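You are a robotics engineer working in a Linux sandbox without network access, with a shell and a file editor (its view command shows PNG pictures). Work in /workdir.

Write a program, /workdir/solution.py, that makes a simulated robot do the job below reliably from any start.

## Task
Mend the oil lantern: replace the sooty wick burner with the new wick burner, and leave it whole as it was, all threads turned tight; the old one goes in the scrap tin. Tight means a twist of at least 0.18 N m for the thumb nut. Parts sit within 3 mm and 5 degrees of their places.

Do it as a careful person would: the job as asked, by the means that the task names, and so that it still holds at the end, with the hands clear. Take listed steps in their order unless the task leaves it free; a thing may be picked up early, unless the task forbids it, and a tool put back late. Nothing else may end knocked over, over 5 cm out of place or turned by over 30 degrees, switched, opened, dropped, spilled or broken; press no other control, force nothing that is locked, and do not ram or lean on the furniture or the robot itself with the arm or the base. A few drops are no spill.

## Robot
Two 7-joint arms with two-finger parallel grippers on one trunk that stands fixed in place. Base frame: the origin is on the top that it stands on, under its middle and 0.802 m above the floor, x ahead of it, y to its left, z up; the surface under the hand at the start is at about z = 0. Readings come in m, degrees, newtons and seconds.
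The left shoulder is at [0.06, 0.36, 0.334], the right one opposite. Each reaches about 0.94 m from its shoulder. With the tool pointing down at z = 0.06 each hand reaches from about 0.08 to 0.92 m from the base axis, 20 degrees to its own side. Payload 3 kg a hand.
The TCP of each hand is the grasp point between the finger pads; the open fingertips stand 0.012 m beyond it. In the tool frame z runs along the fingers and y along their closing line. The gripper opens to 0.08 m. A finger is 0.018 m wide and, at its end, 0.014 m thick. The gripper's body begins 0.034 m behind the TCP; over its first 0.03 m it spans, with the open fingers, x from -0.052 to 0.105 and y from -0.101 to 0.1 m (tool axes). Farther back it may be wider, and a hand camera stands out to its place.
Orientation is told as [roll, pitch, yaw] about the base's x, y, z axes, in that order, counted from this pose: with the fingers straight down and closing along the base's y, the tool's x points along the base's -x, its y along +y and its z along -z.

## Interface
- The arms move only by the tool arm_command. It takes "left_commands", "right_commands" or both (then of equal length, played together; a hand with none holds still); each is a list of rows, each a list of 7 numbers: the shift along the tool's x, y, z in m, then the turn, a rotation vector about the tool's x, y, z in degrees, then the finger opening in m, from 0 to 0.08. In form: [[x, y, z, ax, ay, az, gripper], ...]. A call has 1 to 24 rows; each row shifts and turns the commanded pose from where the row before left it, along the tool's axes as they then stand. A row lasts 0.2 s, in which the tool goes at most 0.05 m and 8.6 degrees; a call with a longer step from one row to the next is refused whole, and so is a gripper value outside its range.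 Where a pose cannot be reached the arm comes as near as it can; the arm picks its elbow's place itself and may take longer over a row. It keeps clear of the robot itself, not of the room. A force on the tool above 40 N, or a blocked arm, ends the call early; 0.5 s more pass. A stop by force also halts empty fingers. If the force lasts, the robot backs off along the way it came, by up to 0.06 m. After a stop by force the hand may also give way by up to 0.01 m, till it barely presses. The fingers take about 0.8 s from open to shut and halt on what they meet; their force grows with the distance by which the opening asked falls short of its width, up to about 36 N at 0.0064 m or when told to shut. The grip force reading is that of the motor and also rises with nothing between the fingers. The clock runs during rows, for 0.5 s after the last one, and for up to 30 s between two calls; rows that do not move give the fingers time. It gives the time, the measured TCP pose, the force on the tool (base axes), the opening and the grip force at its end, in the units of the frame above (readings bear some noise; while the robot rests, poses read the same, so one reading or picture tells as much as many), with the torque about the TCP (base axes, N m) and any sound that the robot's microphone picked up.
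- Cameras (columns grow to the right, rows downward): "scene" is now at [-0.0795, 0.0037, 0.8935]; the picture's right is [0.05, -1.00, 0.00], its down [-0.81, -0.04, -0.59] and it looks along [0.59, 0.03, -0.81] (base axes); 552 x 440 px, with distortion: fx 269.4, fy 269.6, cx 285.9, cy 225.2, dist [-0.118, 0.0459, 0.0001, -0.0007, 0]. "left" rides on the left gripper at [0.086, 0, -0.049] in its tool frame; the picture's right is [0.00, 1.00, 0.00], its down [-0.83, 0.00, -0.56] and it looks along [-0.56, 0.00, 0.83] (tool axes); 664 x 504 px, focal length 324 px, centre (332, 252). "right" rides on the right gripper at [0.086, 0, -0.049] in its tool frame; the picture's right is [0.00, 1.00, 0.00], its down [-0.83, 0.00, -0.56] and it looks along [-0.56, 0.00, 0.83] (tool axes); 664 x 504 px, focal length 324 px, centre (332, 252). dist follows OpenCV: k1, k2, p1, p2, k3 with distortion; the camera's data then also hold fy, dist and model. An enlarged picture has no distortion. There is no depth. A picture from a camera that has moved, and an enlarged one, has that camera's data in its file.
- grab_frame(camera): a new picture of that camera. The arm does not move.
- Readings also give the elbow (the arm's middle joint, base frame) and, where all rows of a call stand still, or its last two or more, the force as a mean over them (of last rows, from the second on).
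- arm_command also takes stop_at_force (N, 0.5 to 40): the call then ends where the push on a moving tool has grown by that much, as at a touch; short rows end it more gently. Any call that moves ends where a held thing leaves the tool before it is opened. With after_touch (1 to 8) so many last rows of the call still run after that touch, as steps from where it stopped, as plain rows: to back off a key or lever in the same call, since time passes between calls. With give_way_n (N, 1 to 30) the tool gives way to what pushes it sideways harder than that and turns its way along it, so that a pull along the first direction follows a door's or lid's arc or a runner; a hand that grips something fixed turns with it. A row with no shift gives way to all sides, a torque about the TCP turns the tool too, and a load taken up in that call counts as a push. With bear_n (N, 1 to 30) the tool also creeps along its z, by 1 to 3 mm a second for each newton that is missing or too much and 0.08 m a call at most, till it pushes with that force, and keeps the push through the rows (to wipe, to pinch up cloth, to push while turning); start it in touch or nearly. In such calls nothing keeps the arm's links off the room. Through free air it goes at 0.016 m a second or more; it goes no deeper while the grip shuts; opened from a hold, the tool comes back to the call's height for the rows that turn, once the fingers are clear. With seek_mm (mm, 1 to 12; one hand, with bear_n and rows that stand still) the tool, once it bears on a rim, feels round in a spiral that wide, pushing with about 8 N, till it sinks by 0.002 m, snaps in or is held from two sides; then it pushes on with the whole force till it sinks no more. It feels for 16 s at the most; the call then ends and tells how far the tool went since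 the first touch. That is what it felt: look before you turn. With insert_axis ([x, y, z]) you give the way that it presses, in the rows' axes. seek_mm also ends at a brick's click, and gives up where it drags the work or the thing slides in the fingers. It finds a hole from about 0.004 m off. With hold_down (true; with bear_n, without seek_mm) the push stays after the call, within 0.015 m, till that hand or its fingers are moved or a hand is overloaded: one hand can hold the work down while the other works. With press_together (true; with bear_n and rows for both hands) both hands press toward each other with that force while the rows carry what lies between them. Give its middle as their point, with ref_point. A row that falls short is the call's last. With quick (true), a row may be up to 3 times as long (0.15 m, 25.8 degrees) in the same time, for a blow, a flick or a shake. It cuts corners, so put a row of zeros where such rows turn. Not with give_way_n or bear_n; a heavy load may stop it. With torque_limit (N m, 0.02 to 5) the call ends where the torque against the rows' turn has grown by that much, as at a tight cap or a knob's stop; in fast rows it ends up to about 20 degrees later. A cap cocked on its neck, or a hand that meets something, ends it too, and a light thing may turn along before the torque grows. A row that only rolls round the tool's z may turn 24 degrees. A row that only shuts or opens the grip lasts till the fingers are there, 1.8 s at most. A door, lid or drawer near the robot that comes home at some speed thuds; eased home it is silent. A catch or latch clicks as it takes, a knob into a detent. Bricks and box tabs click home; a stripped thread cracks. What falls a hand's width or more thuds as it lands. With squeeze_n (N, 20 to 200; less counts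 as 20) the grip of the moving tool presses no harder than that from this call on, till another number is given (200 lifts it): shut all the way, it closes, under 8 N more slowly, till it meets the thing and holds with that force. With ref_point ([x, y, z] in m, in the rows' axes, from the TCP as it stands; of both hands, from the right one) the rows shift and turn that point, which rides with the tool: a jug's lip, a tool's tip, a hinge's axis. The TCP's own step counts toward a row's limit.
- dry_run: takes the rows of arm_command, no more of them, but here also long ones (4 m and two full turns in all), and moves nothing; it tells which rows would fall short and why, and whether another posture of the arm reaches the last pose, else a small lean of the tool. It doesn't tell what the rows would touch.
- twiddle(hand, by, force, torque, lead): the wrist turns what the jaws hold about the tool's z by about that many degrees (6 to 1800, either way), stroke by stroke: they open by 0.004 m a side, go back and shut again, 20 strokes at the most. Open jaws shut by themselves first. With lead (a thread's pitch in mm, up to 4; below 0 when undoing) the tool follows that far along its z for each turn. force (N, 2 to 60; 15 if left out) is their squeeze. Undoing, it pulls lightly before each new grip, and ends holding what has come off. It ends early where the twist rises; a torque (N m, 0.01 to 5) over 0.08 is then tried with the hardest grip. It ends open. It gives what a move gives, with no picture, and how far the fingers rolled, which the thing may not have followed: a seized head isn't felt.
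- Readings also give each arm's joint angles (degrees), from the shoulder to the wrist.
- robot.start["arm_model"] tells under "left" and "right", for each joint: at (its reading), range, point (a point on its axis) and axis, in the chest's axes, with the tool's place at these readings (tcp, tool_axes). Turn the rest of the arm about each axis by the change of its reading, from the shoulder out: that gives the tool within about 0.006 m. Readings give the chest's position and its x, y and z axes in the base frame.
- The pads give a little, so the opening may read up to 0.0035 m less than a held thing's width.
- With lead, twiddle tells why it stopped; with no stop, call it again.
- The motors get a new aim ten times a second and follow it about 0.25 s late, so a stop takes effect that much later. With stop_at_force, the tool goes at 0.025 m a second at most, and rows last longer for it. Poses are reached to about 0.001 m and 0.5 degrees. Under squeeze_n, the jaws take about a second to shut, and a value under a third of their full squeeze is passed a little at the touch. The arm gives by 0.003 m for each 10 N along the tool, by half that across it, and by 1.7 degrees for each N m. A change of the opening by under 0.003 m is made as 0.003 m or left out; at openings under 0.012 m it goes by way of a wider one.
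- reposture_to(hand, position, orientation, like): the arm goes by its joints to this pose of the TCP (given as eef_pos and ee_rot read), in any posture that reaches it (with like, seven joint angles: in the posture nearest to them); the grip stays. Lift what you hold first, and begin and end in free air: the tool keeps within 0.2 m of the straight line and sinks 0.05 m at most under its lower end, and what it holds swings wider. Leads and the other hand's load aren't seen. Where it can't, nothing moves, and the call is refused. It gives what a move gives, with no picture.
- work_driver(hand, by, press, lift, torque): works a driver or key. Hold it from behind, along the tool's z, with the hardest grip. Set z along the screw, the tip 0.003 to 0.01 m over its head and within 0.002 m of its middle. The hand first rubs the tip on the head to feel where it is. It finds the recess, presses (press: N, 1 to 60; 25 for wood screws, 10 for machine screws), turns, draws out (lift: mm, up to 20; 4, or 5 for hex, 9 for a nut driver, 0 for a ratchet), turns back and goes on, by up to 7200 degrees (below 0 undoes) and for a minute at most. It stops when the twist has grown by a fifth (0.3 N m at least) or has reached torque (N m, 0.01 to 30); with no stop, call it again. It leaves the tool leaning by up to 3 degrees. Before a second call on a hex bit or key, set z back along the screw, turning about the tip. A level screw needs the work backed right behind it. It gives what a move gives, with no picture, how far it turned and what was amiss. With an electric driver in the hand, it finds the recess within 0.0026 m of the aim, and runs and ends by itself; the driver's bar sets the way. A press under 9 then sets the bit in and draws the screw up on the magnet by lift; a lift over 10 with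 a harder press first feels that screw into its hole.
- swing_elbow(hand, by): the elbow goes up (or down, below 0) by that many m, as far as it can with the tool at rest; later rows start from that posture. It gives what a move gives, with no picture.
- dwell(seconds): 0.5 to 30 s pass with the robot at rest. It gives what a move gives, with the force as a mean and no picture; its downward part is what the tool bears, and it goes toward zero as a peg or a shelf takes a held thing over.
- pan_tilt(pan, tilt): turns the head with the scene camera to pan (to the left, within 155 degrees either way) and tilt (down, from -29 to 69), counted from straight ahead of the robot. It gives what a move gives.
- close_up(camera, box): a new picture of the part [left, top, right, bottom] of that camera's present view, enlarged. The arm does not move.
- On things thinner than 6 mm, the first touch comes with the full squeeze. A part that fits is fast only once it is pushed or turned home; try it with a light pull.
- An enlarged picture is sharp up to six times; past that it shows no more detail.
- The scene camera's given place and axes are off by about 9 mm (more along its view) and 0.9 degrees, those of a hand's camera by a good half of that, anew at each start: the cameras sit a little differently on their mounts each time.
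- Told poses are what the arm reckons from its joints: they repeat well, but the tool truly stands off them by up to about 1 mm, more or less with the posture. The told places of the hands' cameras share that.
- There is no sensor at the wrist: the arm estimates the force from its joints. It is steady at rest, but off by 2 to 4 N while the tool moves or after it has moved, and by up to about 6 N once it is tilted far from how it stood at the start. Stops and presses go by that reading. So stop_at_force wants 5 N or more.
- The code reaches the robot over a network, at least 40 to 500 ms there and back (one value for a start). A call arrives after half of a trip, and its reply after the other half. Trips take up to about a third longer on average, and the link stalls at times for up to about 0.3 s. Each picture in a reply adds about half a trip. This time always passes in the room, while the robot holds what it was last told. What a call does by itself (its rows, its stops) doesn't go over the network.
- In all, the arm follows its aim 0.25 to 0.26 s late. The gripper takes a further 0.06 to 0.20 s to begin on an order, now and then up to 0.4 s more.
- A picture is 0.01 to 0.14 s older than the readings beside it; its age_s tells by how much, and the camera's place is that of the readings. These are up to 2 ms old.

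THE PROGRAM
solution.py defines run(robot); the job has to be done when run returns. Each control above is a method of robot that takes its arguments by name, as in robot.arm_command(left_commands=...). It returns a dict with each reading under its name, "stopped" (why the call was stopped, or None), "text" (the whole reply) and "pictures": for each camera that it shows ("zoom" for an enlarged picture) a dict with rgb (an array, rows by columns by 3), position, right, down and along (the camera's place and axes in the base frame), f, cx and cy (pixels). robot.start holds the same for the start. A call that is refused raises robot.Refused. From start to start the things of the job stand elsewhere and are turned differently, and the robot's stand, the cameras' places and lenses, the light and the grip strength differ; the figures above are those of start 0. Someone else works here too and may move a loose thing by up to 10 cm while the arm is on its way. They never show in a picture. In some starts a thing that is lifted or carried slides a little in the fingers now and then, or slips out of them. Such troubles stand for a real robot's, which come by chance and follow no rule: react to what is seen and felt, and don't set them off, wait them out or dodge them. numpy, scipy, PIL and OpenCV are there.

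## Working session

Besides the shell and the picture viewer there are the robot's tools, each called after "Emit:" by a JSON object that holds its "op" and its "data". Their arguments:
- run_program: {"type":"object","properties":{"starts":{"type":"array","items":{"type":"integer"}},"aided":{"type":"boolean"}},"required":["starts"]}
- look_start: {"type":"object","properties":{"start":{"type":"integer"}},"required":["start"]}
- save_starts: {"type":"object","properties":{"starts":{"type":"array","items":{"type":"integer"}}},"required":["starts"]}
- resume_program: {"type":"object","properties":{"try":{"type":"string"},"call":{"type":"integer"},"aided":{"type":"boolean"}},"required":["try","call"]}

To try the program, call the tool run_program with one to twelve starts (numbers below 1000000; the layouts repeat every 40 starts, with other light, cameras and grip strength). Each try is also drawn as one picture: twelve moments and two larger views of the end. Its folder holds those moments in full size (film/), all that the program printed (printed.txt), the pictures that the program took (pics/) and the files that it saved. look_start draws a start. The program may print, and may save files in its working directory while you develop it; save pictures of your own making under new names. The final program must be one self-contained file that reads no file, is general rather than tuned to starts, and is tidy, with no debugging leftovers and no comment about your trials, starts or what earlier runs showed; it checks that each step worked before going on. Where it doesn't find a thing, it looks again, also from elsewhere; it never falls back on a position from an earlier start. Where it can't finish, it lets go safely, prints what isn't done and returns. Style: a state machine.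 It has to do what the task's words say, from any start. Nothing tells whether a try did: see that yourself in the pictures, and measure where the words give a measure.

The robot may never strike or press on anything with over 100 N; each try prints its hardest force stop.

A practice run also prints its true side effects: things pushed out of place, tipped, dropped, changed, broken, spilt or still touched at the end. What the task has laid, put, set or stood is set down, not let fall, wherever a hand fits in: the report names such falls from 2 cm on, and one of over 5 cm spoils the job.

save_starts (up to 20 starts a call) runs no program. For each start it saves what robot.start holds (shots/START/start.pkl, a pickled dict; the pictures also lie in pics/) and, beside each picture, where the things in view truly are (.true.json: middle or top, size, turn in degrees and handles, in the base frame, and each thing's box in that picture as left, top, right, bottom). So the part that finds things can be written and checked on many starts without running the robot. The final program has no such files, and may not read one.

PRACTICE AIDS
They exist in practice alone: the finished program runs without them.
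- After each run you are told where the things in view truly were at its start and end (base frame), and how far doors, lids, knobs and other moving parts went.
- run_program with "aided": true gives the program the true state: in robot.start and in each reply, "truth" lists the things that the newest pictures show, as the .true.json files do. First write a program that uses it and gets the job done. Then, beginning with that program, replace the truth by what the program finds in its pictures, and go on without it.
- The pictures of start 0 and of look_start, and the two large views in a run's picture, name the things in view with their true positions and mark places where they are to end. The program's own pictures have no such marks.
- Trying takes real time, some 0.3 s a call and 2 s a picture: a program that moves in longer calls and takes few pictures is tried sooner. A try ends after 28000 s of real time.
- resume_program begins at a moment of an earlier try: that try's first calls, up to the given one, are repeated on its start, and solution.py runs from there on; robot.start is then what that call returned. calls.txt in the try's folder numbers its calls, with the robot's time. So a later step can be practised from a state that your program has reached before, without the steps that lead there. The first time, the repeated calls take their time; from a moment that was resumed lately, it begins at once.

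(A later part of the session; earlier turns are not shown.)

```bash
                    found += [(pose, (x, y, 0.004), 0.017) for x in ticks(0.052, 0.026) for y in (-0.015, 0.015)]
        return np.array([(*carry(pose, top), radius) for pose, top, radius in found])

    def clearance(self, pose, thing, obstacles=None):
        """The room that the open hand has at this pose, within the arm's reach.

        Whatever stands between the board and the robot counts as a steep slope.
        """
        obstacles = self.obstacles(thing) if obstacles is None else obstacles
        points = carry(pose, hand_points(thing.kind.gap))
        aside = norm(points[:, None, :2] - obstacles[:, :2], axis=2) - obstacles[:, 3]
        above = points[:, None, 2] - obstacles[:, 2]
        local = carry(inv(self.board), points)
        return min(np.maximum(aside, 10 * above).min(),
                   np.maximum((abs(local[:, :2]) - BOARD_HALF).max(1), 10 * local[:, 2]).min(),
                   (local[:, 0] + BOARD_HALF[0] + 0.03 + 0.4 * local[:, 2]).min(),
                   REACH + 0.01 - norm(carry(pose, (0, 0, 0.21))[:2] - self.shoulder))

    def bearing(self, place):
        return heading_of(place[:2] - self.shoulder)

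    def within_wrist(self, place, yaws, sweep=0):
        """Those of these yaws, and of their opposites, that the wrist can take at this place."""
        low, high = max(self.bearing(place) - 105, -115) + sweep, min(self.bearing(place) + 195, 225) - sweep
        return [yaw for yaw in np.add.outer(yaws, (-360, -180, 0, 180, 360)).ravel() if low <= yaw <= high]

    def best_yaw(self, foot, thing, yaws=None, sweep=0):
        """The yaw that suits the wrist and leaves the upright hand most room."""
        bearing, place, obstacles = self.bearing(foot), np.add(foot, (0, 0, thing.kind.grip)), self.obstacles(thing)
        return max(self.within_wrist(foot, bearing + ticks(80, 10) if yaws is None else yaws, sweep),
                   key=lambda yaw: min(self.clearance(stance(place, yaw), thing, obstacles), 0.025) - 2e-5 * abs(yaw - bearing))

    def pick_yaw(self, thing):
        return self.best_yaw(thing.pose[:3, 3], thing, [yaw_of(thing.pose) + 90] if thing is self.hood else None)

    def seat_yaw(self, thing):
        """The yaw at which the hand gets at a thing on the lantern, past the posts and the knob."""
        turns = (90,) if thing is self.hood else (0,) if thing.kind is NUT else (-35, 35)
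        return self.best_yaw(self.seat_of(thing)[:3, 3], thing, yaw_of(self.lantern) + np.array(turns),
                             sweep=STROKE / 2 * (thing.kind is NUT))

    def leaning(self, place, yaw):
        """A pose of the hand, with the fingers leaning outward where it cannot get there upright."""
        away = place[:2] - self.shoulder
        lean = np.clip((norm(away) - REACH) * 250, 0, 30)
        return rigid(place, lean * np.r_[away[1], -away[0], 0] / norm(away)) @ stance((0, 0, 0), yaw)

    def way_to_take(self, thing):
        """The pose of the hand round a thing however it lies, if there is room for one.

        The closing line is level, and square to the thing's axis if that can be. The more of its fall
        can be undone with that grip, the better.
        """
        pose, kind, obstacles = thing.pose, thing.kind, self.obstacles(thing)
        place = carry(pose, (0, 0, kind.grip))
        place[2] = max(place[2], lowest(kind.shape, pose) + LOWEST_GRIP)
        ways = []
        for yaw in self.within_wrist(place, heading_of(pose[:3, 2]) + np.arange(0, 180, 10)):
            askew = abs(unit(yaw + 90) @ pose[:2, 2])
            if thing is self.hood:
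                askew += abs(unit(yaw + 90) @ pose[:2, 1])
            if askew < (1.01 if kind is NUT else 0.4):
                for pitch in (-33, -15, 0, 15, 30, 45):
                    hand = stance(place, yaw, pitch)
                    room = min(self.clearance(hand @ rigid((0, 0, back)), thing, obstacles) for back in (0, 0.025, 0.05))
                    amiss = abs(pitch) if thing is self.old else best_pitch(inv(hand) @ pose)[1] + 0.1 * abs(pitch)
                    ways.append((amiss + 100 * askew + 0.02 * abs(yaw - self.bearing(place)) + 3e4 * max(0.005 - room, 0), room, hand))
        _, room, hand = min(ways, key=lambda way: way[0], default=(0, -1, None))
        if room < -0.004:
            raise Setback(f"there is no room to take the {thing.name}")
        return hand

    def open_cells(self, thing):
        """Places on the board, and how much room to spare this thing and the hand round it would have there."""
        cells = carry(self.board, lattice(np.arange(0.09 - BOARD_HALF[0], BOARD_HALF[0] - 0.05, 0.01), ticks(0.4, 0.01)))
        xy, own = cells[:, :2], thing.kind
        taken = [(self.lantern[:2, 3], BASE_RADIUS, STUD_TOP), (self.tin[:2, 3], norm(TIN_HALF), TIN_RIM)]
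        for other in self.things:
            place = other.spot if other.fitted else other.pose[:3, 3]
            if other is not thing and place is not None:
                taken.append((place[:2], other.kind.radius, other.kind.height))
        room = np.minimum(REACH - 0.02 - norm(xy - self.shoulder, axis=1),
                          (BOARD_HALF - abs(carry(inv(self.board), cells)[:, :2])).min(1) - own.radius - 0.025)
        for place, radius, height in taken:
            apart = max(radius + own.radius + 0.04, (0.12 + radius) * (height > 0.05), (0.12 + own.radius) * (own.height > 0.05))
            room = np.minimum(room, norm(xy - place, axis=1) - apart)
        if len(self.clutter):
            room = np.minimum(room, norm(xy[:, None] - self.clutter, axis=2).min(1) - own.radius - 0.03)
        return cells, room

    def free_spot(self, thing):
        cells, room = self.open_cells(thing)
        return cells[np.argmax(np.minimum(room, 0.005) - 0.02 * norm(cells - self.lantern[:3, 3], axis=1))]

    def turning_place(self, thing):
        """A spot and a yaw with room for the hand to lean both ways, the long way away from the robot."""
        cells, room = self.open_cells(thing)
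        obstacles, ways = self.obstacles(thing), []
        for index in np.argsort(-room)[:600:10]:
            for turn in (0, -30, -60, -90):
                place, yaw = cells[index] + (0, 0, thing.kind.grip), self.bearing(cells[index]) + turn
                spare = min(self.clearance(stance(place, yaw, pitch), thing, obstacles) for pitch in PITCHES[[0, -1]])
                ways.append((min(spare, 0.02) + 0.3 * min(room[index], 0.04) + 5e-5 * turn, cells[index], yaw))
        return max(ways, key=lambda way: way[0])[1:]


# --------------------------------------------------------------------------------------------- job

class State(Enum):
    SURVEY = auto()
    CALIBRATE = auto()
    TAKE_STOCK = auto()
    NEXT_TASK = auto()
    UNSCREW = auto()
    TAKE_OFF = auto()
    PICK_UP = auto()
    PARK = auto()
    SCRAP = auto()
    FIT = auto()
    SCREW_DOWN = auto()
    TIGHTEN = auto()
    INSPECT = auto()
    FIND_LANTERN = auto()
    HUNT = auto()
    RETRIEVE = auto()
    STAND_UP = auto()
    GIVE_UP = auto()
    DONE = auto()


Task = namedtuple("Task", "thing goal")

SURVEY_PLACES = [(0.47, -0.33, 0.42), (0.47, -0.15, 0.42), (0.47, 0.03, 0.42)]
IDLE_PLACE = (0.42, 0.47, 0.42)  # of the left hand
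PECKS = [(*0.00045 * np.sqrt(k) * unit(137.5 * k), 0) for k in range(14)]
TIGHT = 0.2  # N m
MAX_VISITS = 10  # to one state, for one task


class Job:
    """The state machine. Each state is the method of that name, and gives the state to go on with."""

    def __init__(self, robot):
        self.robot = robot
        self.hand = Hand(robot, "right")
        self.bench = bench = Bench(np.add(robot.start["chest position"], robot.start["arm_model"]["right"]["point"][0])[:2])
        self.mount, self.grey = np.eye(4), np.full(3, 180.0)
        self.overview, self.offsets, self.false_leads = [], [], []
        self.held, self.grasp = None, None
        self.lantern_lost = False
        self.visits = Counter()
        self.tasks = [Task(thing, State.PARK) for thing in (*bench.nuts, bench.hood, bench.chimney)]
        self.tasks += [Task(bench.old, State.SCRAP)]
        self.tasks += [Task(thing, State.FIT) for thing in (bench.new, bench.chimney, bench.hood, *bench.nuts)]

    def run(self):
        state = State.SURVEY
        while state is not State.DONE:
            self.visits[state] += 1
            if self.visits[state] > MAX_VISITS and state is not State.NEXT_TASK:
                state = State.GIVE_UP
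            try:
                state = getattr(self, state.name.lower())()
            except (Setback, self.robot.Refused) as trouble:
                print(f"{state.name}: {trouble}")
                self.hand.rows, self.hand.aim = [], self.hand.pose
                if state is State.GIVE_UP:
                    return
                state = State.SURVEY if self.bench.tin is None else State.NEXT_TASK

    def task_done(self):
        self.tasks.pop(0)
        self.visits.clear()
        self.false_leads = []
        return State.NEXT_TASK

    # ---- looking

    def look(self):
        """Takes a picture. The camera's told place is rid of its steady offset from the arm's readings."""
        picture = self.robot.grab_frame(camera="right")["pictures"]["right"]
        self.offsets.append(picture["position"] - carry(self.hand.pose, LENS))
        hand = rigid(self.offsets[-1] - np.median(self.offsets, 0)) @ self.hand.pose
        view = View(picture, hand, self.mount, self.grey)
        for face in finger_faces(self.hand.width):
            view.screen(carry(hand, face))
        return view

    def look_at(self, place, yaw):
        """Takes a picture of a place from a little way off, at this yaw."""
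        self.travel(self.bench.leaning(np.r_[place[:2] - 0.06 * unit(yaw), self.travel_height()], yaw))
        return self.look()

    def look_around(self, place, turn=0):
        return [self.look_at(place, self.bench.bearing(place) + turn + side) for side in (-70, 40, 150)]

    def look_over_table(self):
        views = []
        for place in sorted(SURVEY_PLACES, key=lambda place: norm(place - self.hand.aim[:3, 3])):
            self.travel(stance(place))
            views.append(self.look())
        return views

    def see_lantern(self, view):
        """Brings the lantern's pose up to date; tells how far it was off."""
        shape, before = self.bench.lantern_shape(), self.bench.lantern
        seen = fit([view], shape, before, TURNING, spans=(4, 3, 2))
        if seen.quality < 0.6:
            guesses = [before @ stance((0, 0, 0), turn) for turn in ticks(20, 4)]
            other = locate([view], shape, guesses, lattice(ticks(0.02, 0.002), ticks(0.02, 0.002)), TURNING, blur=2)
            seen = max(seen, other, key=lambda sighting: sighting.quality)
        if seen.quality < 0.36:
            self.lantern_lost = True
            raise Setback("the lantern is not where it was")
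        self.bench.lantern = seen.pose
        return norm((seen.pose - before)[:2, 3])

    def see_held(self, view):
        """Measures how the held thing sits in the fingers, then screens it off in the view."""
        thing, hand = self.held, view.hand
        shifts = lattice(ticks(0.006, 0.001), (0,), ticks(0.009, 0.001)) @ hand[:3, :3].T
        slack = np.array((0.001, 0.005, 0.005, 3, 1, 3) if thing.kind is HOOD else (0.005, 0.001, 0.005, 0.3, 2, 0))
        seen = locate([view], thing.kind.shape, [hand @ self.grasp], shifts, slack * (1, 1, 1, 0, 0, 1), blur=2)
        guesses = [hand @ stance((0, 0, 0), pitch=pitch) @ self.grasp for pitch in ticks(12, 3)]
        swung = locate([view], thing.kind.shape, guesses, shifts, slack, blur=2)
        if swung.quality > seen.quality + 0.08:
            seen = swung
        if seen.quality < max(thing.kind.sure, 0.3):
            thing.astray = True
            raise Setback(f"cannot make out the {thing.name} in the fingers")
        self.grasp = inv(hand) @ seen.pose
        for part in thing.kind.shape:
            view.screen(carry(seen.pose, part.points))

    def see_standing(self, thing, view):
        """Brings the pose of a loose, upright thing up to date; tells how far it was off."""
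        before = thing.pose
        seen = search([view], thing.kind.shape, [before[:3, 3]], yaw_of(before) + ticks(20, 10) if thing.kind is HOOD else None)
        if seen.quality < thing.kind.sure:
            thing.astray = True
            raise Setback(f"the {thing.name} does not stand where it should")
        thing.pose = seen.pose
        return norm((seen.pose - before)[:2, 3])

    def see_seated(self, thing, views):
        """Measures a thing on its seat; gives its pose."""
        seen = fit(views, thing.kind.shape, self.bench.seat_of(thing), RISING, (10, 6, 3, 2))
        if seen.quality < 0.75 * thing.kind.sure:
            thing.pose, thing.fitted, thing.astray = self.bench.seat_of(thing), False, True
            raise Setback(f"cannot make out the {thing.name} on its seat")
        if thing.kind is NUT:
            thing.rise = seen.pose[2, 3] - (self.bench.lantern @ thing.seat)[2, 3]
        return seen.pose

    def see_fallen(self, thing, views, places, tilts):
        """Seeks a thing any way up, at these places and on the lantern, but not where its like are known to be."""
        cue = thing.kind.shape[0].cue
        shape = [part._replace(cue=part.cue or cue) for part in thing.kind.shape]
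        avoid = [points_of(other.kind.shape, self.bench.pose_of(other)).mean(0) for other in self.bench.things
                 if other is not thing and other.kind.shape[0].cue == cue]
        offsets = ticks(0.05, 0.004)
        return locate(views, shape, self.bench.ways_to_lie(thing, places, tilts), lattice(offsets, offsets), FREE,
                      tries=16, avoid=avoid + self.false_leads)

    # ---- moving

    def travel_height(self):
        return self.bench.lantern_top() + 0.025 + (norm(self.grasp[:3, 3]) if self.held else 0.012)

    def go(self, target, pace=0.04, **options):
        stopped = self.hand.move(target, min(pace, 0.02) if self.held else pace, **options)
        self.check_grip()
        if stopped:
            raise Setback("the hand was stopped on its way")

    def rise(self, pace=0.04):
        if self.hand.aim[2, 3] < self.travel_height() - 0.002:
            self.go(raised(self.hand.aim, self.travel_height() - self.hand.aim[2, 3]), pace)

    def travel(self, target):
        """Goes up, across over the top of the lantern, and down to the target."""
        self.rise()
        self.go(raised(target, max(self.travel_height() - target[2, 3], 0)))
        if target[2, 3] < self.travel_height() - 0.001:
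            self.go(target)

    def check_grip(self):
        thing = self.held
        if thing and ("left the tool" in str(self.hand.reply["stopped"]) or self.hand.width < 0.45 * thing.kind.width):
            self.held, thing.pose, thing.astray = None, self.hand.pose @ self.grasp, True
            raise Setback(f"the {thing.name} slipped out of the fingers")

    def pinch(self, thing):
        width = self.hand.grip(0.0, squeeze_n=thing.kind.squeeze)
        if abs(width - thing.kind.width) > (0.5 * thing.kind.width if thing.astray else 0.004):
            raise Setback(f"the fingers did not close on the {thing.name}")
        return width

    def take(self, thing, pose, target):
        """Brings the open fingers round the thing at this pose, takes hold of it and lifts it."""
        self.go(target, 0.005, stop_at_force=8)
        self.pinch(thing)
        self.now_holding(thing, pose)
        self.go(self.hand.aim @ rigid((0, 0, 0.05 if thing.astray else 0.02)), 0.003, stop_at_force=12)
        self.rise(0.01)

    def now_holding(self, thing, pose):
        if thing.kind is not HOOD and not thing.astray:
            pose = stance(pose[:3, 3], yaw_of(self.hand.pose))
        self.held, self.grasp = thing, inv(self.hand.pose) @ pose
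        thing.pose, thing.fitted = pose, False

    def lower(self, target, beyond=0.002):
        """Lowers the held thing till it bears, twice if that was early; tells how far above the target that was."""
        for _ in range(2):
            self.hand.press(self.hand.aim[2, 3] - target[2, 3] + beyond, 5)
            self.check_grip()
            short = self.hand.pose[2, 3] - target[2, 3]
            if short < 0.0015:
                break
        return short

    def set_down(self, target, floor):
        """Sets the held thing down by touch, on a floor at this height, with the hand over this target."""
        thing = self.held
        gap = min(lowest(thing.kind.shape, target @ self.grasp), target[2, 3] - 0.015) - floor
        target = raised(target, -gap)
        self.travel(raised(target, 0.045))
        self.go(raised(target, 0.014), 0.005, stop_at_force=8)
        if self.lower(target, 0.008) > 0.012:
            raise Setback(f"something is in the way of the {thing.name}")
        pose = self.hand.pose @ self.grasp
        thing.pose = pose if thing.astray else stance((*pose[:2, 3], floor), yaw_of(pose))
        self.let_go()

    def open_fingers(self):
        self.hand.row_to(raised(self.hand.aim, max(self.hand.pose[2, 3] - self.hand.aim[2, 3], 0)))
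        self.hand.grip(self.held.kind.gap)
        self.held = None

    def let_go(self):
        kind = self.held.kind
        self.open_fingers()
        self.go(raised(self.hand.aim, kind.height - kind.grip + 0.035), 0.01)

    def holding_at(self, pose, yaw):
        """The pose of the hand, at about this yaw, that brings the held thing to that upright pose."""
        return stance(pose[:3, 3], yaw + 90 * round(yaw_of(self.grasp) / 90)) @ inv(self.grasp)

    def hover_at_seat(self, thing, turn=0):
        """Brings the hand over a thing's seat and checks where the lantern is; gives the yaw to work at.

        With something in it, the hand goes a little farther, so that the camera sees past that.
        """
        bench, beyond = self.bench, rigid((0.025 + 0.3 * thing.kind.height if self.held else 0, 0, 0))
        for _ in range(3):
            self.travel(stance((*bench.seat_of(thing)[:2, 3], self.travel_height()), bench.seat_yaw(thing) + turn) @ beyond)
            view = self.look()
            if self.held:
                self.see_held(view)
            if self.see_lantern(view) < 0.004:
                return bench.seat_yaw(thing) + turn
        raise Setback("the lantern does not keep still")

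    def feel_in(self, target, lead_in):
        """Tries the held thing on its seat at one spot after another; tells whether it went in."""
        for offset in PECKS:
            above = rigid(offset) @ raised(target, lead_in + 0.004)
            if self.hand.aim[2, 3] < above[2, 3]:
                self.go(raised(self.hand.aim, above[2, 3] - self.hand.aim[2, 3]), 0.002)
            self.go(raised(above, 0.001), 0.002, stop_at_force=8)
            short = self.lower(target)
            if short < min(0.45 * lead_in, 0.003):
                return True
            if short > lead_in + 0.003:
                break
        return False

    # ---- working a nut

    def centre_on(self, nut, turn):
        """Measures the nut on its stud and brings the open fingers round it, at this turn from the line of the posts."""
        for _ in range(3):
            view = self.look()
            self.see_lantern(view)
            pose = self.see_seated(nut, [view])
            target = stance(pose[:3, 3] + (0, 0, NUT.grip), self.bench.seat_yaw(nut) + turn)
            if self.hand.aim[2, 3] - target[2, 3] < 0.01:
                self.go(target, 0.005)
                return pose
            self.go(target, 0.005, stop_at_force=8)
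        raise Setback(f"the fingers do not get round the {nut.name}")

    def stroke(self, nut, angle, **options):
        start = yaw_of(self.hand.aim)
        self.pinch(nut)
        self.hand.roll(angle)
        if options:
            self.hand.send(**options)
        self.roll_back(start)

    def roll_back(self, yaw):
        self.hand.gap = NUT.gap
        self.hand.row()
        self.hand.roll(yaw - yaw_of(self.hand.aim))
        self.hand.send()

    def comes_free(self, nut, pose):
        """Lifts the nut a little. If the lantern comes along, it puts both back."""
        self.pinch(nut)
        self.hand.roll(STROKE / 2)
        self.hand.send()
        self.see_lantern(self.look())
        start, lantern = self.hand.aim, self.bench.lantern
        self.hand.move(raised(start, 0.004), 0.001)
        seen = fit([self.look()], self.bench.lantern_shape(), lantern, TURNING, (6, 4, 3, 2))
        if norm((seen.pose - lantern)[:2, 3]) < 0.0015:
            self.now_holding(nut, raised(pose, 0.004))
            return True
        self.hand.move(start, 0.001)
        self.roll_back(yaw_of(start) - STROKE / 2)
        return False

    def twist(self):
        """Rolls the hand on by a small step; gives the torque that the wrist then reads."""
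        self.hand.roll(-STROKE / 9, 5)
        self.hand.send()
        return self.hand.reading("wrist_torque")[2]

    def turn_till_tight(self, nut, idle):
        """Makes one stroke in small steps, bearing down so that the lantern stays put.

        The nut is tight once the wrist feels the twist and the nut holds against the hand, that is,
        once its knurls force the jaws apart or it takes the lantern along.
        """
        before, twists, widths = yaw_of(self.bench.lantern), [], [self.pinch(nut)]
        self.hand.row_to(raised(self.hand.aim, -0.0025))
        for _ in range(9):
            twists.append(self.twist() - idle)
            widths.append(self.hand.width)
            if max(twists) > 0.75 * TIGHT:
                self.see_lantern(self.look())
                holds = widths[-1] - min(widths) > 0.0005 or before - yaw_of(self.bench.lantern) > 2.5
                if holds and max(twists) > TIGHT:
                    return True
        return False

    # ---- states of the job

    def survey(self):
        bench = self.bench
        Hand(self.robot, "left").move(stance(IDLE_PLACE))
        self.travel(stance(SURVEY_PLACES[0]))
        self.mount, self.grey = np.eye(4), grey_of(self.robot.grab_frame(camera="right")["pictures"]["right"])
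        self.overview = self.look_over_table()
        guesses = [stance((x, y, LEVEL), yaw) for x in (0.52, 0.62, 0.72) for y in ticks(0.2, 0.1) - 0.15 for yaw in ticks(12, 3)]
        board = locate(self.overview, BOARD, guesses, lattice(ticks(0.05, 0.01), ticks(0.05, 0.01)), TURNING, blur=5)
        bench.board = board.pose
        view = self.overview[self.visits[State.SURVEY] % len(self.overview)]
        lantern = search([view], bench.lantern_shape(), bench.all_over(), np.arange(-20, 160, 15), blur=5)
        if board.quality < 0.1 or lantern.quality < 0.25:
            raise Setback("cannot find the lantern on the board")
        bench.lantern = lantern.pose
        return State.CALIBRATE

    def calibrate(self):
        """Finds where the camera really sits on the hand, from views of the lantern all round."""
        bench, shape, views = self.bench, self.bench.lantern_shape(), []
        for yaw, aside, height in ((-20, 0.06, 0.29), (40, -0.06, 0.29), (110, 0.06, 0.27), (190, -0.05, 0.27),
                                   (160, 0, 0.23), (85, 0, 0.23), (10, 0, 0.23)):
            self.travel(bench.leaning(np.r_[bench.lantern[:2, 3] + aside * unit(yaw + 90), height], yaw))
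            views.append(self.look())
            if len(views) == 1:
                bench.lantern = search(views, shape, [bench.lantern[:3, 3]], yaw_of(bench.lantern) + ticks(10, 5)).pose
        seen = fit(views, shape, bench.lantern, TURNING, (30, 30, 20, 15, 10, 6, 4, 3, 2, 2), (0.01,) * 3 + (1,) * 3)
        if seen.quality < 0.7:
            raise Setback("the views of the lantern do not agree")
        bench.lantern, self.mount = seen.pose, inv(views[0].told) @ views[0].camera
        return State.TAKE_STOCK

    def take_stock(self):
        """Finds the tin, the new burner and the bare parts of the board, and allots the parking spots."""
        bench, views = self.bench, self.overview
        for view in views:
            view.camera = view.told @ self.mount
        bench.board = fit(views, BOARD, bench.board, TURNING, (12, 8, 4, 2)).pose
        cells = carry(bench.board, lattice(*(ticks(half - 0.015, 0.005) for half in BOARD_HALF)))
        bare = np.zeros(len(cells), bool)
        for view in views:
            pixels = view.pixels(cells)
            bare |= view.shows(pixels) & (sample(view.cue("grey"), pixels[:, None])[:, 0] > 0.7)
            for part in bench.lantern_shape():
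                view.screen(carry(bench.lantern, part.points))
        tin = search(views, TIN, bench.all_over(), np.arange(0, 180, 15), blur=5)
        if tin.quality < 0.3:
            raise Setback("cannot find the scrap tin")
        new = search(views, NEW_BURNER.shape, bench.all_over())
        bench.tin, bench.new.pose, bench.clutter = tin.pose, new.pose, cells[~bare, :2]
        for thing in (bench.chimney, bench.hood, *bench.nuts):
            thing.spot = bench.free_spot(thing)
        return State.NEXT_TASK

    def next_task(self):
        if not self.tasks:
            return State.FIND_LANTERN if self.lantern_lost else State.INSPECT
        thing, goal = self.tasks[0]
        if not self.held and self.hand.gap != thing.kind.gap:
            self.hand.grip(thing.kind.gap)
        if self.lantern_lost:
            return State.FIND_LANTERN
        if self.held:
            return State.STAND_UP if thing.astray and goal is not State.SCRAP else goal
        if thing.astray:
            return State.HUNT
        if not thing.fitted:
            return State.PICK_UP
        if thing.kind is NUT:
            return State.SCREW_DOWN if goal is State.FIT else State.UNSCREW
        return self.task_done() if goal is State.FIT else State.TAKE_OFF

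    def unscrew(self):
        nut, goal = self.tasks[0]
        self.hover_at_seat(nut, -STROKE / 2)
        spare = 0
        for _ in range(24):
            pose = self.centre_on(nut, -STROKE / 2)
            spare += nut.rise > THREAD_LENGTH - 0.0007
            if spare > 3 and self.comes_free(nut, pose):
                self.go(raised(self.hand.aim, 0.01), 0.002, stop_at_force=12)
                self.rise(0.01)
                return goal
            for _ in range(2):
                self.stroke(nut, STROKE)
        raise Setback(f"the {nut.name} does not come loose")

    def take_off(self):
        thing, goal = self.tasks[0]
        yaw = self.hover_at_seat(thing)
        seat = self.bench.seat_of(thing)
        self.take(thing, seat, stance(seat[:3, 3] + (0, 0, thing.kind.grip), yaw))
        return goal

    def pick_up(self):
        bench, (thing, goal) = self.bench, self.tasks[0]
        self.see_standing(thing, self.look_at(thing.pose[:3, 3], bench.pick_yaw(thing)))
        if not bench.stands_free(thing):
            return State.RETRIEVE
        yaw = bench.pick_yaw(thing)
        self.travel(stance(thing.pose[:3, 3] + (0, 0, thing.kind.height + 0.035), yaw))
        if self.see_standing(thing, self.look()) > 0.008:
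            raise Setback(f"the {thing.name} has been moved")
        self.take(thing, thing.pose, stance(thing.pose[:3, 3] + (0, 0, thing.kind.grip), yaw))
        return goal

    def park(self):
        thing = self.held
        thing.spot = self.bench.free_spot(thing)
        self.set_down(self.holding_at(rigid(thing.spot), self.bench.best_yaw(thing.spot, thing)), LEVEL)
        self.see_standing(thing, self.look())
        return self.task_done()

    def scrap(self):
        bench, old = self.bench, self.held
        places = bench.tin[:3, 3] + lattice(ticks(0.1, 0.1), ticks(0.1, 0.1))
        views = [self.look_at(bench.tin[:3, 3], bench.bearing(bench.tin[:3, 3]))]
        if self.visits[State.SCRAP] > 1:
            views, places = views + self.look_over_table(), bench.all_over()
        seen = search(views, TIN, places, np.arange(0, 180, 15), blur=5)
        if seen.quality < 0.3:
            raise Setback("cannot find the scrap tin")
        bench.tin = seen.pose
        yaw = bench.best_yaw(bench.tin[:3, 3], old, [yaw_of(bench.tin) + 90])
        self.set_down(bench.leaning(bench.tin[:3, 3], yaw), LEVEL + TIN_FLOOR)
        if old.astray:
            return State.HUNT
        self.see_standing(old, self.look())
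        return self.task_done() if bench.is_in_tin(old) else State.HUNT

    def fit(self):
        thing, bench = self.held, self.bench
        is_nut, lead_in = thing.kind is NUT, thing.kind.lead_in
        thing.rise = THREAD_LENGTH * is_nut
        yaw = self.hover_at_seat(thing, STROKE / 2 * is_nut)
        target = self.holding_at(bench.seat_of(thing), yaw)
        self.go(raised(target, self.hand.aim[2, 3] - target[2, 3]))
        self.go(raised(target, lead_in + 0.012), 0.005, stop_at_force=8)
        if not self.feel_in(target, lead_in):
            thing.astray = self.visits[State.FIT] % 2 == 0  # every other time, it is taken afresh
            raise Setback(f"the {thing.name} does not go into its place")
        thing.fitted = True
        if is_nut:
            axis = (self.hand.aim @ self.grasp)[:3, 3]
            for _ in range(12):
                self.hand.row_to(rigid(axis, (0, 0, -STROKE / 12)) @ rigid(-axis) @ self.hand.aim)
            self.hand.send()
            self.open_fingers()
            self.roll_back(yaw)
            return State.SCREW_DOWN
        self.let_go()
        if thing is not bench.chimney:  # the glass does not show against the base; the hood's seating proves it
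            self.see_seated(thing, [self.look()])
        return self.task_done()

    def screw_down(self):
        nut = self.tasks[0].thing
        if norm(self.hand.aim[:3, 3] - self.bench.seat_of(nut)[:3, 3]) > 0.025:
            self.hover_at_seat(nut, STROKE / 2)
        rises = []
        while len(rises) < 5 or rises[-5] - rises[-1] > 0.0008:
            self.centre_on(nut, STROKE / 2)
            rises.append(nut.rise)
            if nut.rise < 0.001:
                return State.TIGHTEN
            for _ in range(2):
                self.stroke(nut, -STROKE, torque_limit=0.35)
        if nut.rise < 0.002:
            return State.TIGHTEN
        print(f"The {nut.name} does not run down its thread, so it is started again.")
        return State.UNSCREW

    def tighten(self):
        nut, start = self.tasks[0].thing, yaw_of(self.hand.aim)
        idle = np.mean([self.twist() for _ in range(9)])
        self.roll_back(start)
        for _ in range(10):
            tight = self.turn_till_tight(nut, idle)
            self.hand.grip(NUT.gap)
            self.roll_back(start)
            self.centre_on(nut, STROKE / 2)
            if tight and nut.rise < 0.002:
                self.rise(0.01)
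                nut.rise = 0.0
                return self.task_done()
        raise Setback(f"the {nut.name} does not tighten")

    def inspect(self):
        bench = self.bench
        views = [self.look_at(bench.lantern[:3, 3], yaw) for yaw in bench.within_wrist(bench.lantern[:3, 3], [yaw_of(bench.lantern) + 90])]
        self.see_lantern(views[0])
        for thing in (bench.hood, *bench.nuts):
            if abs(self.see_seated(thing, views) - bench.lantern @ thing.seat)[:3, 3].max() > 0.003:
                raise Setback(f"the {thing.name} does not sit in its place")
        self.travel(stance(SURVEY_PLACES[0]))
        print("The lantern is mended.")
        return State.DONE

    # ---- states for putting things right

    def find_lantern(self):
        bench = self.bench
        seen = search(self.look_over_table(), bench.lantern_shape(), bench.all_over(), yaw_of(bench.lantern) + ticks(75, 15), blur=5)
        if seen.quality < 0.3:
            raise Setback("cannot find the lantern")
        bench.lantern, self.lantern_lost = seen.pose, False
        return State.NEXT_TASK

    def hunt(self):
        """Looks for a stray thing around its last place, then all over the table, and sees how it lies."""
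        bench, (thing, goal) = self.bench, self.tasks[0]
        thing.astray, place, turn = True, np.r_[thing.pose[:2, 3], LEVEL], -15 * (self.visits[State.HUNT] % 3)
        self.rise()
        views = self.look_around(place, turn)
        seen = self.see_fallen(thing, views, place + lattice((-0.05, 0.05), (-0.05, 0.05)), range(0, 181, 30))
        if seen.quality < 0.8 * thing.kind.sure:
            views += self.look_over_table()
            lead = self.see_fallen(thing, views, bench.all_over(0.1) - (0, 0, LEVEL / 2), (0, 90)).pose
            place = np.r_[points_of(thing.kind.shape, lead).mean(0)[:2], LEVEL]
            seen = self.see_fallen(thing, self.look_around(place, turn), [place, place - (0, 0, LEVEL)], range(0, 181, 30))
            if seen.quality < 0.8 * thing.kind.sure:
                self.false_leads.append(points_of(thing.kind.shape, lead).mean(0))
                raise Setback(f"cannot find the {thing.name}")
        thing.pose = seen.pose
        if bench.is_seated(thing):
            thing.fitted, thing.astray = True, False
            thing.rise = max(thing.pose[2, 3] - (bench.lantern @ thing.seat)[2, 3], 0) * (thing.kind is NUT)
            return State.NEXT_TASK
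        if goal is State.SCRAP and bench.is_in_tin(thing):
            return self.task_done()
        if not bench.stands_free(thing):
            return State.RETRIEVE
        thing.pose, thing.astray = stance((*thing.pose[:2, 3], LEVEL), yaw_of(thing.pose)), False
        return self.task_done() if goal is State.PARK else State.PICK_UP

    def retrieve(self):
        thing = self.tasks[0].thing
        thing.astray = True
        target = self.bench.way_to_take(thing)
        self.travel(raised(target @ rigid((0, 0, 0.05)), 0.03))
        self.go(target @ rigid((0, 0, 0.05)), 0.005, stop_at_force=8)
        self.take(thing, thing.pose, target)
        return State.NEXT_TASK

    def stand_up(self):
        """Sets a stray thing down in the open: upright if the grip allows it, else so that the next grip will."""
        spot, yaw = self.bench.turning_place(self.held)
        pitch, _ = best_pitch(self.grasp)
        top = (stance((0, 0, 0), pitch=pitch) @ self.grasp)[:3, 2]
        if top[2] < 0.5 and abs(pitch) < 35:
            yaw = self.bench.bearing(spot) + (yaw - self.bench.bearing(spot) - heading_of(-top) + 135) % 360 - 135
            yaw = np.clip(yaw, self.bench.bearing(spot) - 100, self.bench.bearing(spot) + 190)
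        self.set_down(stance(spot, yaw, pitch), LEVEL)
        return State.HUNT

    def give_up(self):
        for thing, goal in self.tasks:
            print(f"Not done: {goal.name.lower()} the {thing.name}.")
        if not self.tasks:
            print("Not done: the lantern did not pass the last look.")
        if self.held:
            self.set_down(stance(self.bench.free_spot(self.held), 0, best_pitch(self.grasp)[0]), LEVEL)
        self.hand.grip(max(self.hand.gap, self.hand.width + 0.012) if self.hand.width < 0.068 else FULLY_OPEN)
        self.travel(stance(SURVEY_PLACES[0]))
        return State.DONE


def run(robot):
    Job(robot).run()
E
cat head.py tail.py > core.py; rm head.py tail.py
python3 - <<'E'
s=open('hook.py').read()
a=s.index('_RESUME = None'); b=s.index('def _first')
s=s[:a]+'''_RESUME = None; _SNAPS = {}
def _snap(s, name):
    import copy
    pick = lambda o: {k: v for k, v in vars(o).items() if isinstance(v, (np.ndarray, float, int)) or k in ('offsets', 'false_leads')}
    th = s.bench.things
    _SNAPS[_S['n']] = copy.deepcopy(dict(state=name, job=pick(s), bench=pick(s.bench), things=[{k: v for k, v in vars(t).items() if k != 'kind'} for t in th],
        tasks=[(th.index(t), g.name) for t, g in s.tasks], held=th.index(s.held) if s.held else None, aim=s.hand.aim, gap=s.hand.gap))
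def _restore(s):
    global _RESUME
    d, _RESUME = _RESUME, None
    th = s.bench.things
    vars(s).update(d['job']); vars(s.bench).update(d['bench'])
    for t, v in zip(th, d['things']): vars(t).update(v)
    s.tasks = [Task(th[i], State[g]) for i, g in d['tasks']]
    s.held = None if d['held'] is None else th[d['held']]
    s.hand.aim, s.hand.gap = d['aim'], d['gap']
    return _first(s, State[d['state'].upper()])
'''+s[b:]
s=s.replace("[t.spot for t in s.things], 'clutter', len(s.clutter)","[t.spot for t in s.bench.things], 'clutter', len(s.bench.clutter)")
s=s.replace("who = _tb.extract_stack()[-2].name","who = _tb.extract_stack()[-2].name; extra = f' tilt{tilt_of(r.pose):.0f} head{heading_of(r.pose[:3,2]):.0f} mid{np.round(points_of(shape, r.pose).mean(0)*1000)}' if who == 'see_fallen' else ''").replace("{_tm.process_time()-t0:.1f}s\")","{_tm.process_time()-t0:.1f}s{extra}\")")
open('hook.py','w').write(s)
E
./mk.sh; python3 -m pyflakes core.py 2>/dev/null; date
```

```text
built
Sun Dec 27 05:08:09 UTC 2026
```

Emit:
{"op": "run_program", "data": {"starts": [6,12], "aided": true}}

```text
start 6: the program ran to its end; ended at 1414 s after 782 calls; force stops 0; side effects: none; picture: runs/030_start6/film.png
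truly, at the start (base frame, m): lantern base middle [0.647, -0.085, 0.088], turned 82.0 degrees; new wick burner middle [0.505, -0.101, 0.033], turned 61.0 degrees; glass chimney middle [0.647, -0.085, 0.1], turned 82.0 degrees; lantern hood middle [0.647, -0.085, 0.17], turned 82.0 degrees; thumb nut middle [0.64, -0.137, 0.163], turned 82.0 degrees; thumb nut middle [0.655, -0.034, 0.163], turned 82.0 degrees; sooty wick burner middle [0.647, -0.085, 0.073], turned 82.0 degrees; scrap tin top [0.6, 0.229, 0.014], turned 90.0 degrees; scrap tin middle [0.6, 0.229, 0.025], turned 90.0 degrees; grey work board middle [0.585, -0.101, 0.01], turned 90.0 degrees
truly, at the end (base frame, m): lantern base middle [0.645, -0.073, 0.088], turned 92.0 degrees; new wick burner middle [0.645, -0.073, 0.073], turned 103.0 degrees; glass chimney middle [0.645, -0.073, 0.1], turned 91.0 degrees; lantern hood middle [0.644, -0.073, 0.17], turned 92.0 degrees; thumb nut middle [0.647, -0.125, 0.163], turned 122.0 degrees; thumb nut middle [0.643, -0.021, 0.163], turned 136.0 degrees; sooty wick burner middle [0.603, 0.231, 0.037], turned 35.0 degrees; scrap tin top [0.6, 0.229, 0.014], turned 90.0 degrees
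PICK_UP: the new burner does not stand where it should
The lantern is mended.

start 12: the program ran to its end; ended at 1257 s after 698 calls; force stops 0; side effects: none; picture: runs/030_start12/film.png
truly, at the start (base frame, m): lantern base middle [0.734, -0.117, 0.088], turned 89.0 degrees; new wick burner middle [0.65, -0.375, 0.033], turned -84.0 degrees; glass chimney middle [0.734, -0.117, 0.1], turned 89.0 degrees; lantern hood middle [0.734, -0.117, 0.17], turned 89.0 degrees; thumb nut middle [0.733, -0.169, 0.163], turned 89.0 degrees; thumb nut middle [0.735, -0.065, 0.163], turned 89.0 degrees; sooty wick burner middle [0.734, -0.117, 0.073], turned 89.0 degrees; scrap tin top [0.647, 0.185, 0.014], turned 91.0 degrees; lantern leaflet middle [0.293, -0.19, 0.133], turned 100.0 degrees; grey work board middle [0.636, -0.145, 0.01], turned 91.0 degrees; scrap tin middle [0.647, 0.185, 0.025], turned 91.0 degrees
truly, at the end (base frame, m): lantern base middle [0.728, -0.116, 0.088], turned 91.0 degrees; new wick burner middle [0.728, -0.116, 0.073], turned -20.0 degrees; glass chimney middle [0.728, -0.116, 0.1], turned 91.0 degrees; lantern hood middle [0.728, -0.116, 0.17], turned 92.0 degrees; thumb nut middle [0.729, -0.168, 0.163], turned 101.0 degrees; thumb nut middle [0.727, -0.064, 0.163], turned 156.0 degrees; sooty wick burner middle [0.648, 0.188, 0.037], turned 36.0 degrees; scrap tin top [0.647, 0.185, 0.014], turned 91.0 degrees; lantern leaflet middle [0.293, -0.19, 0.133], turned 100.0 degrees
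FIT: cannot make out the hood in the fingers
The lantern is mended.
```

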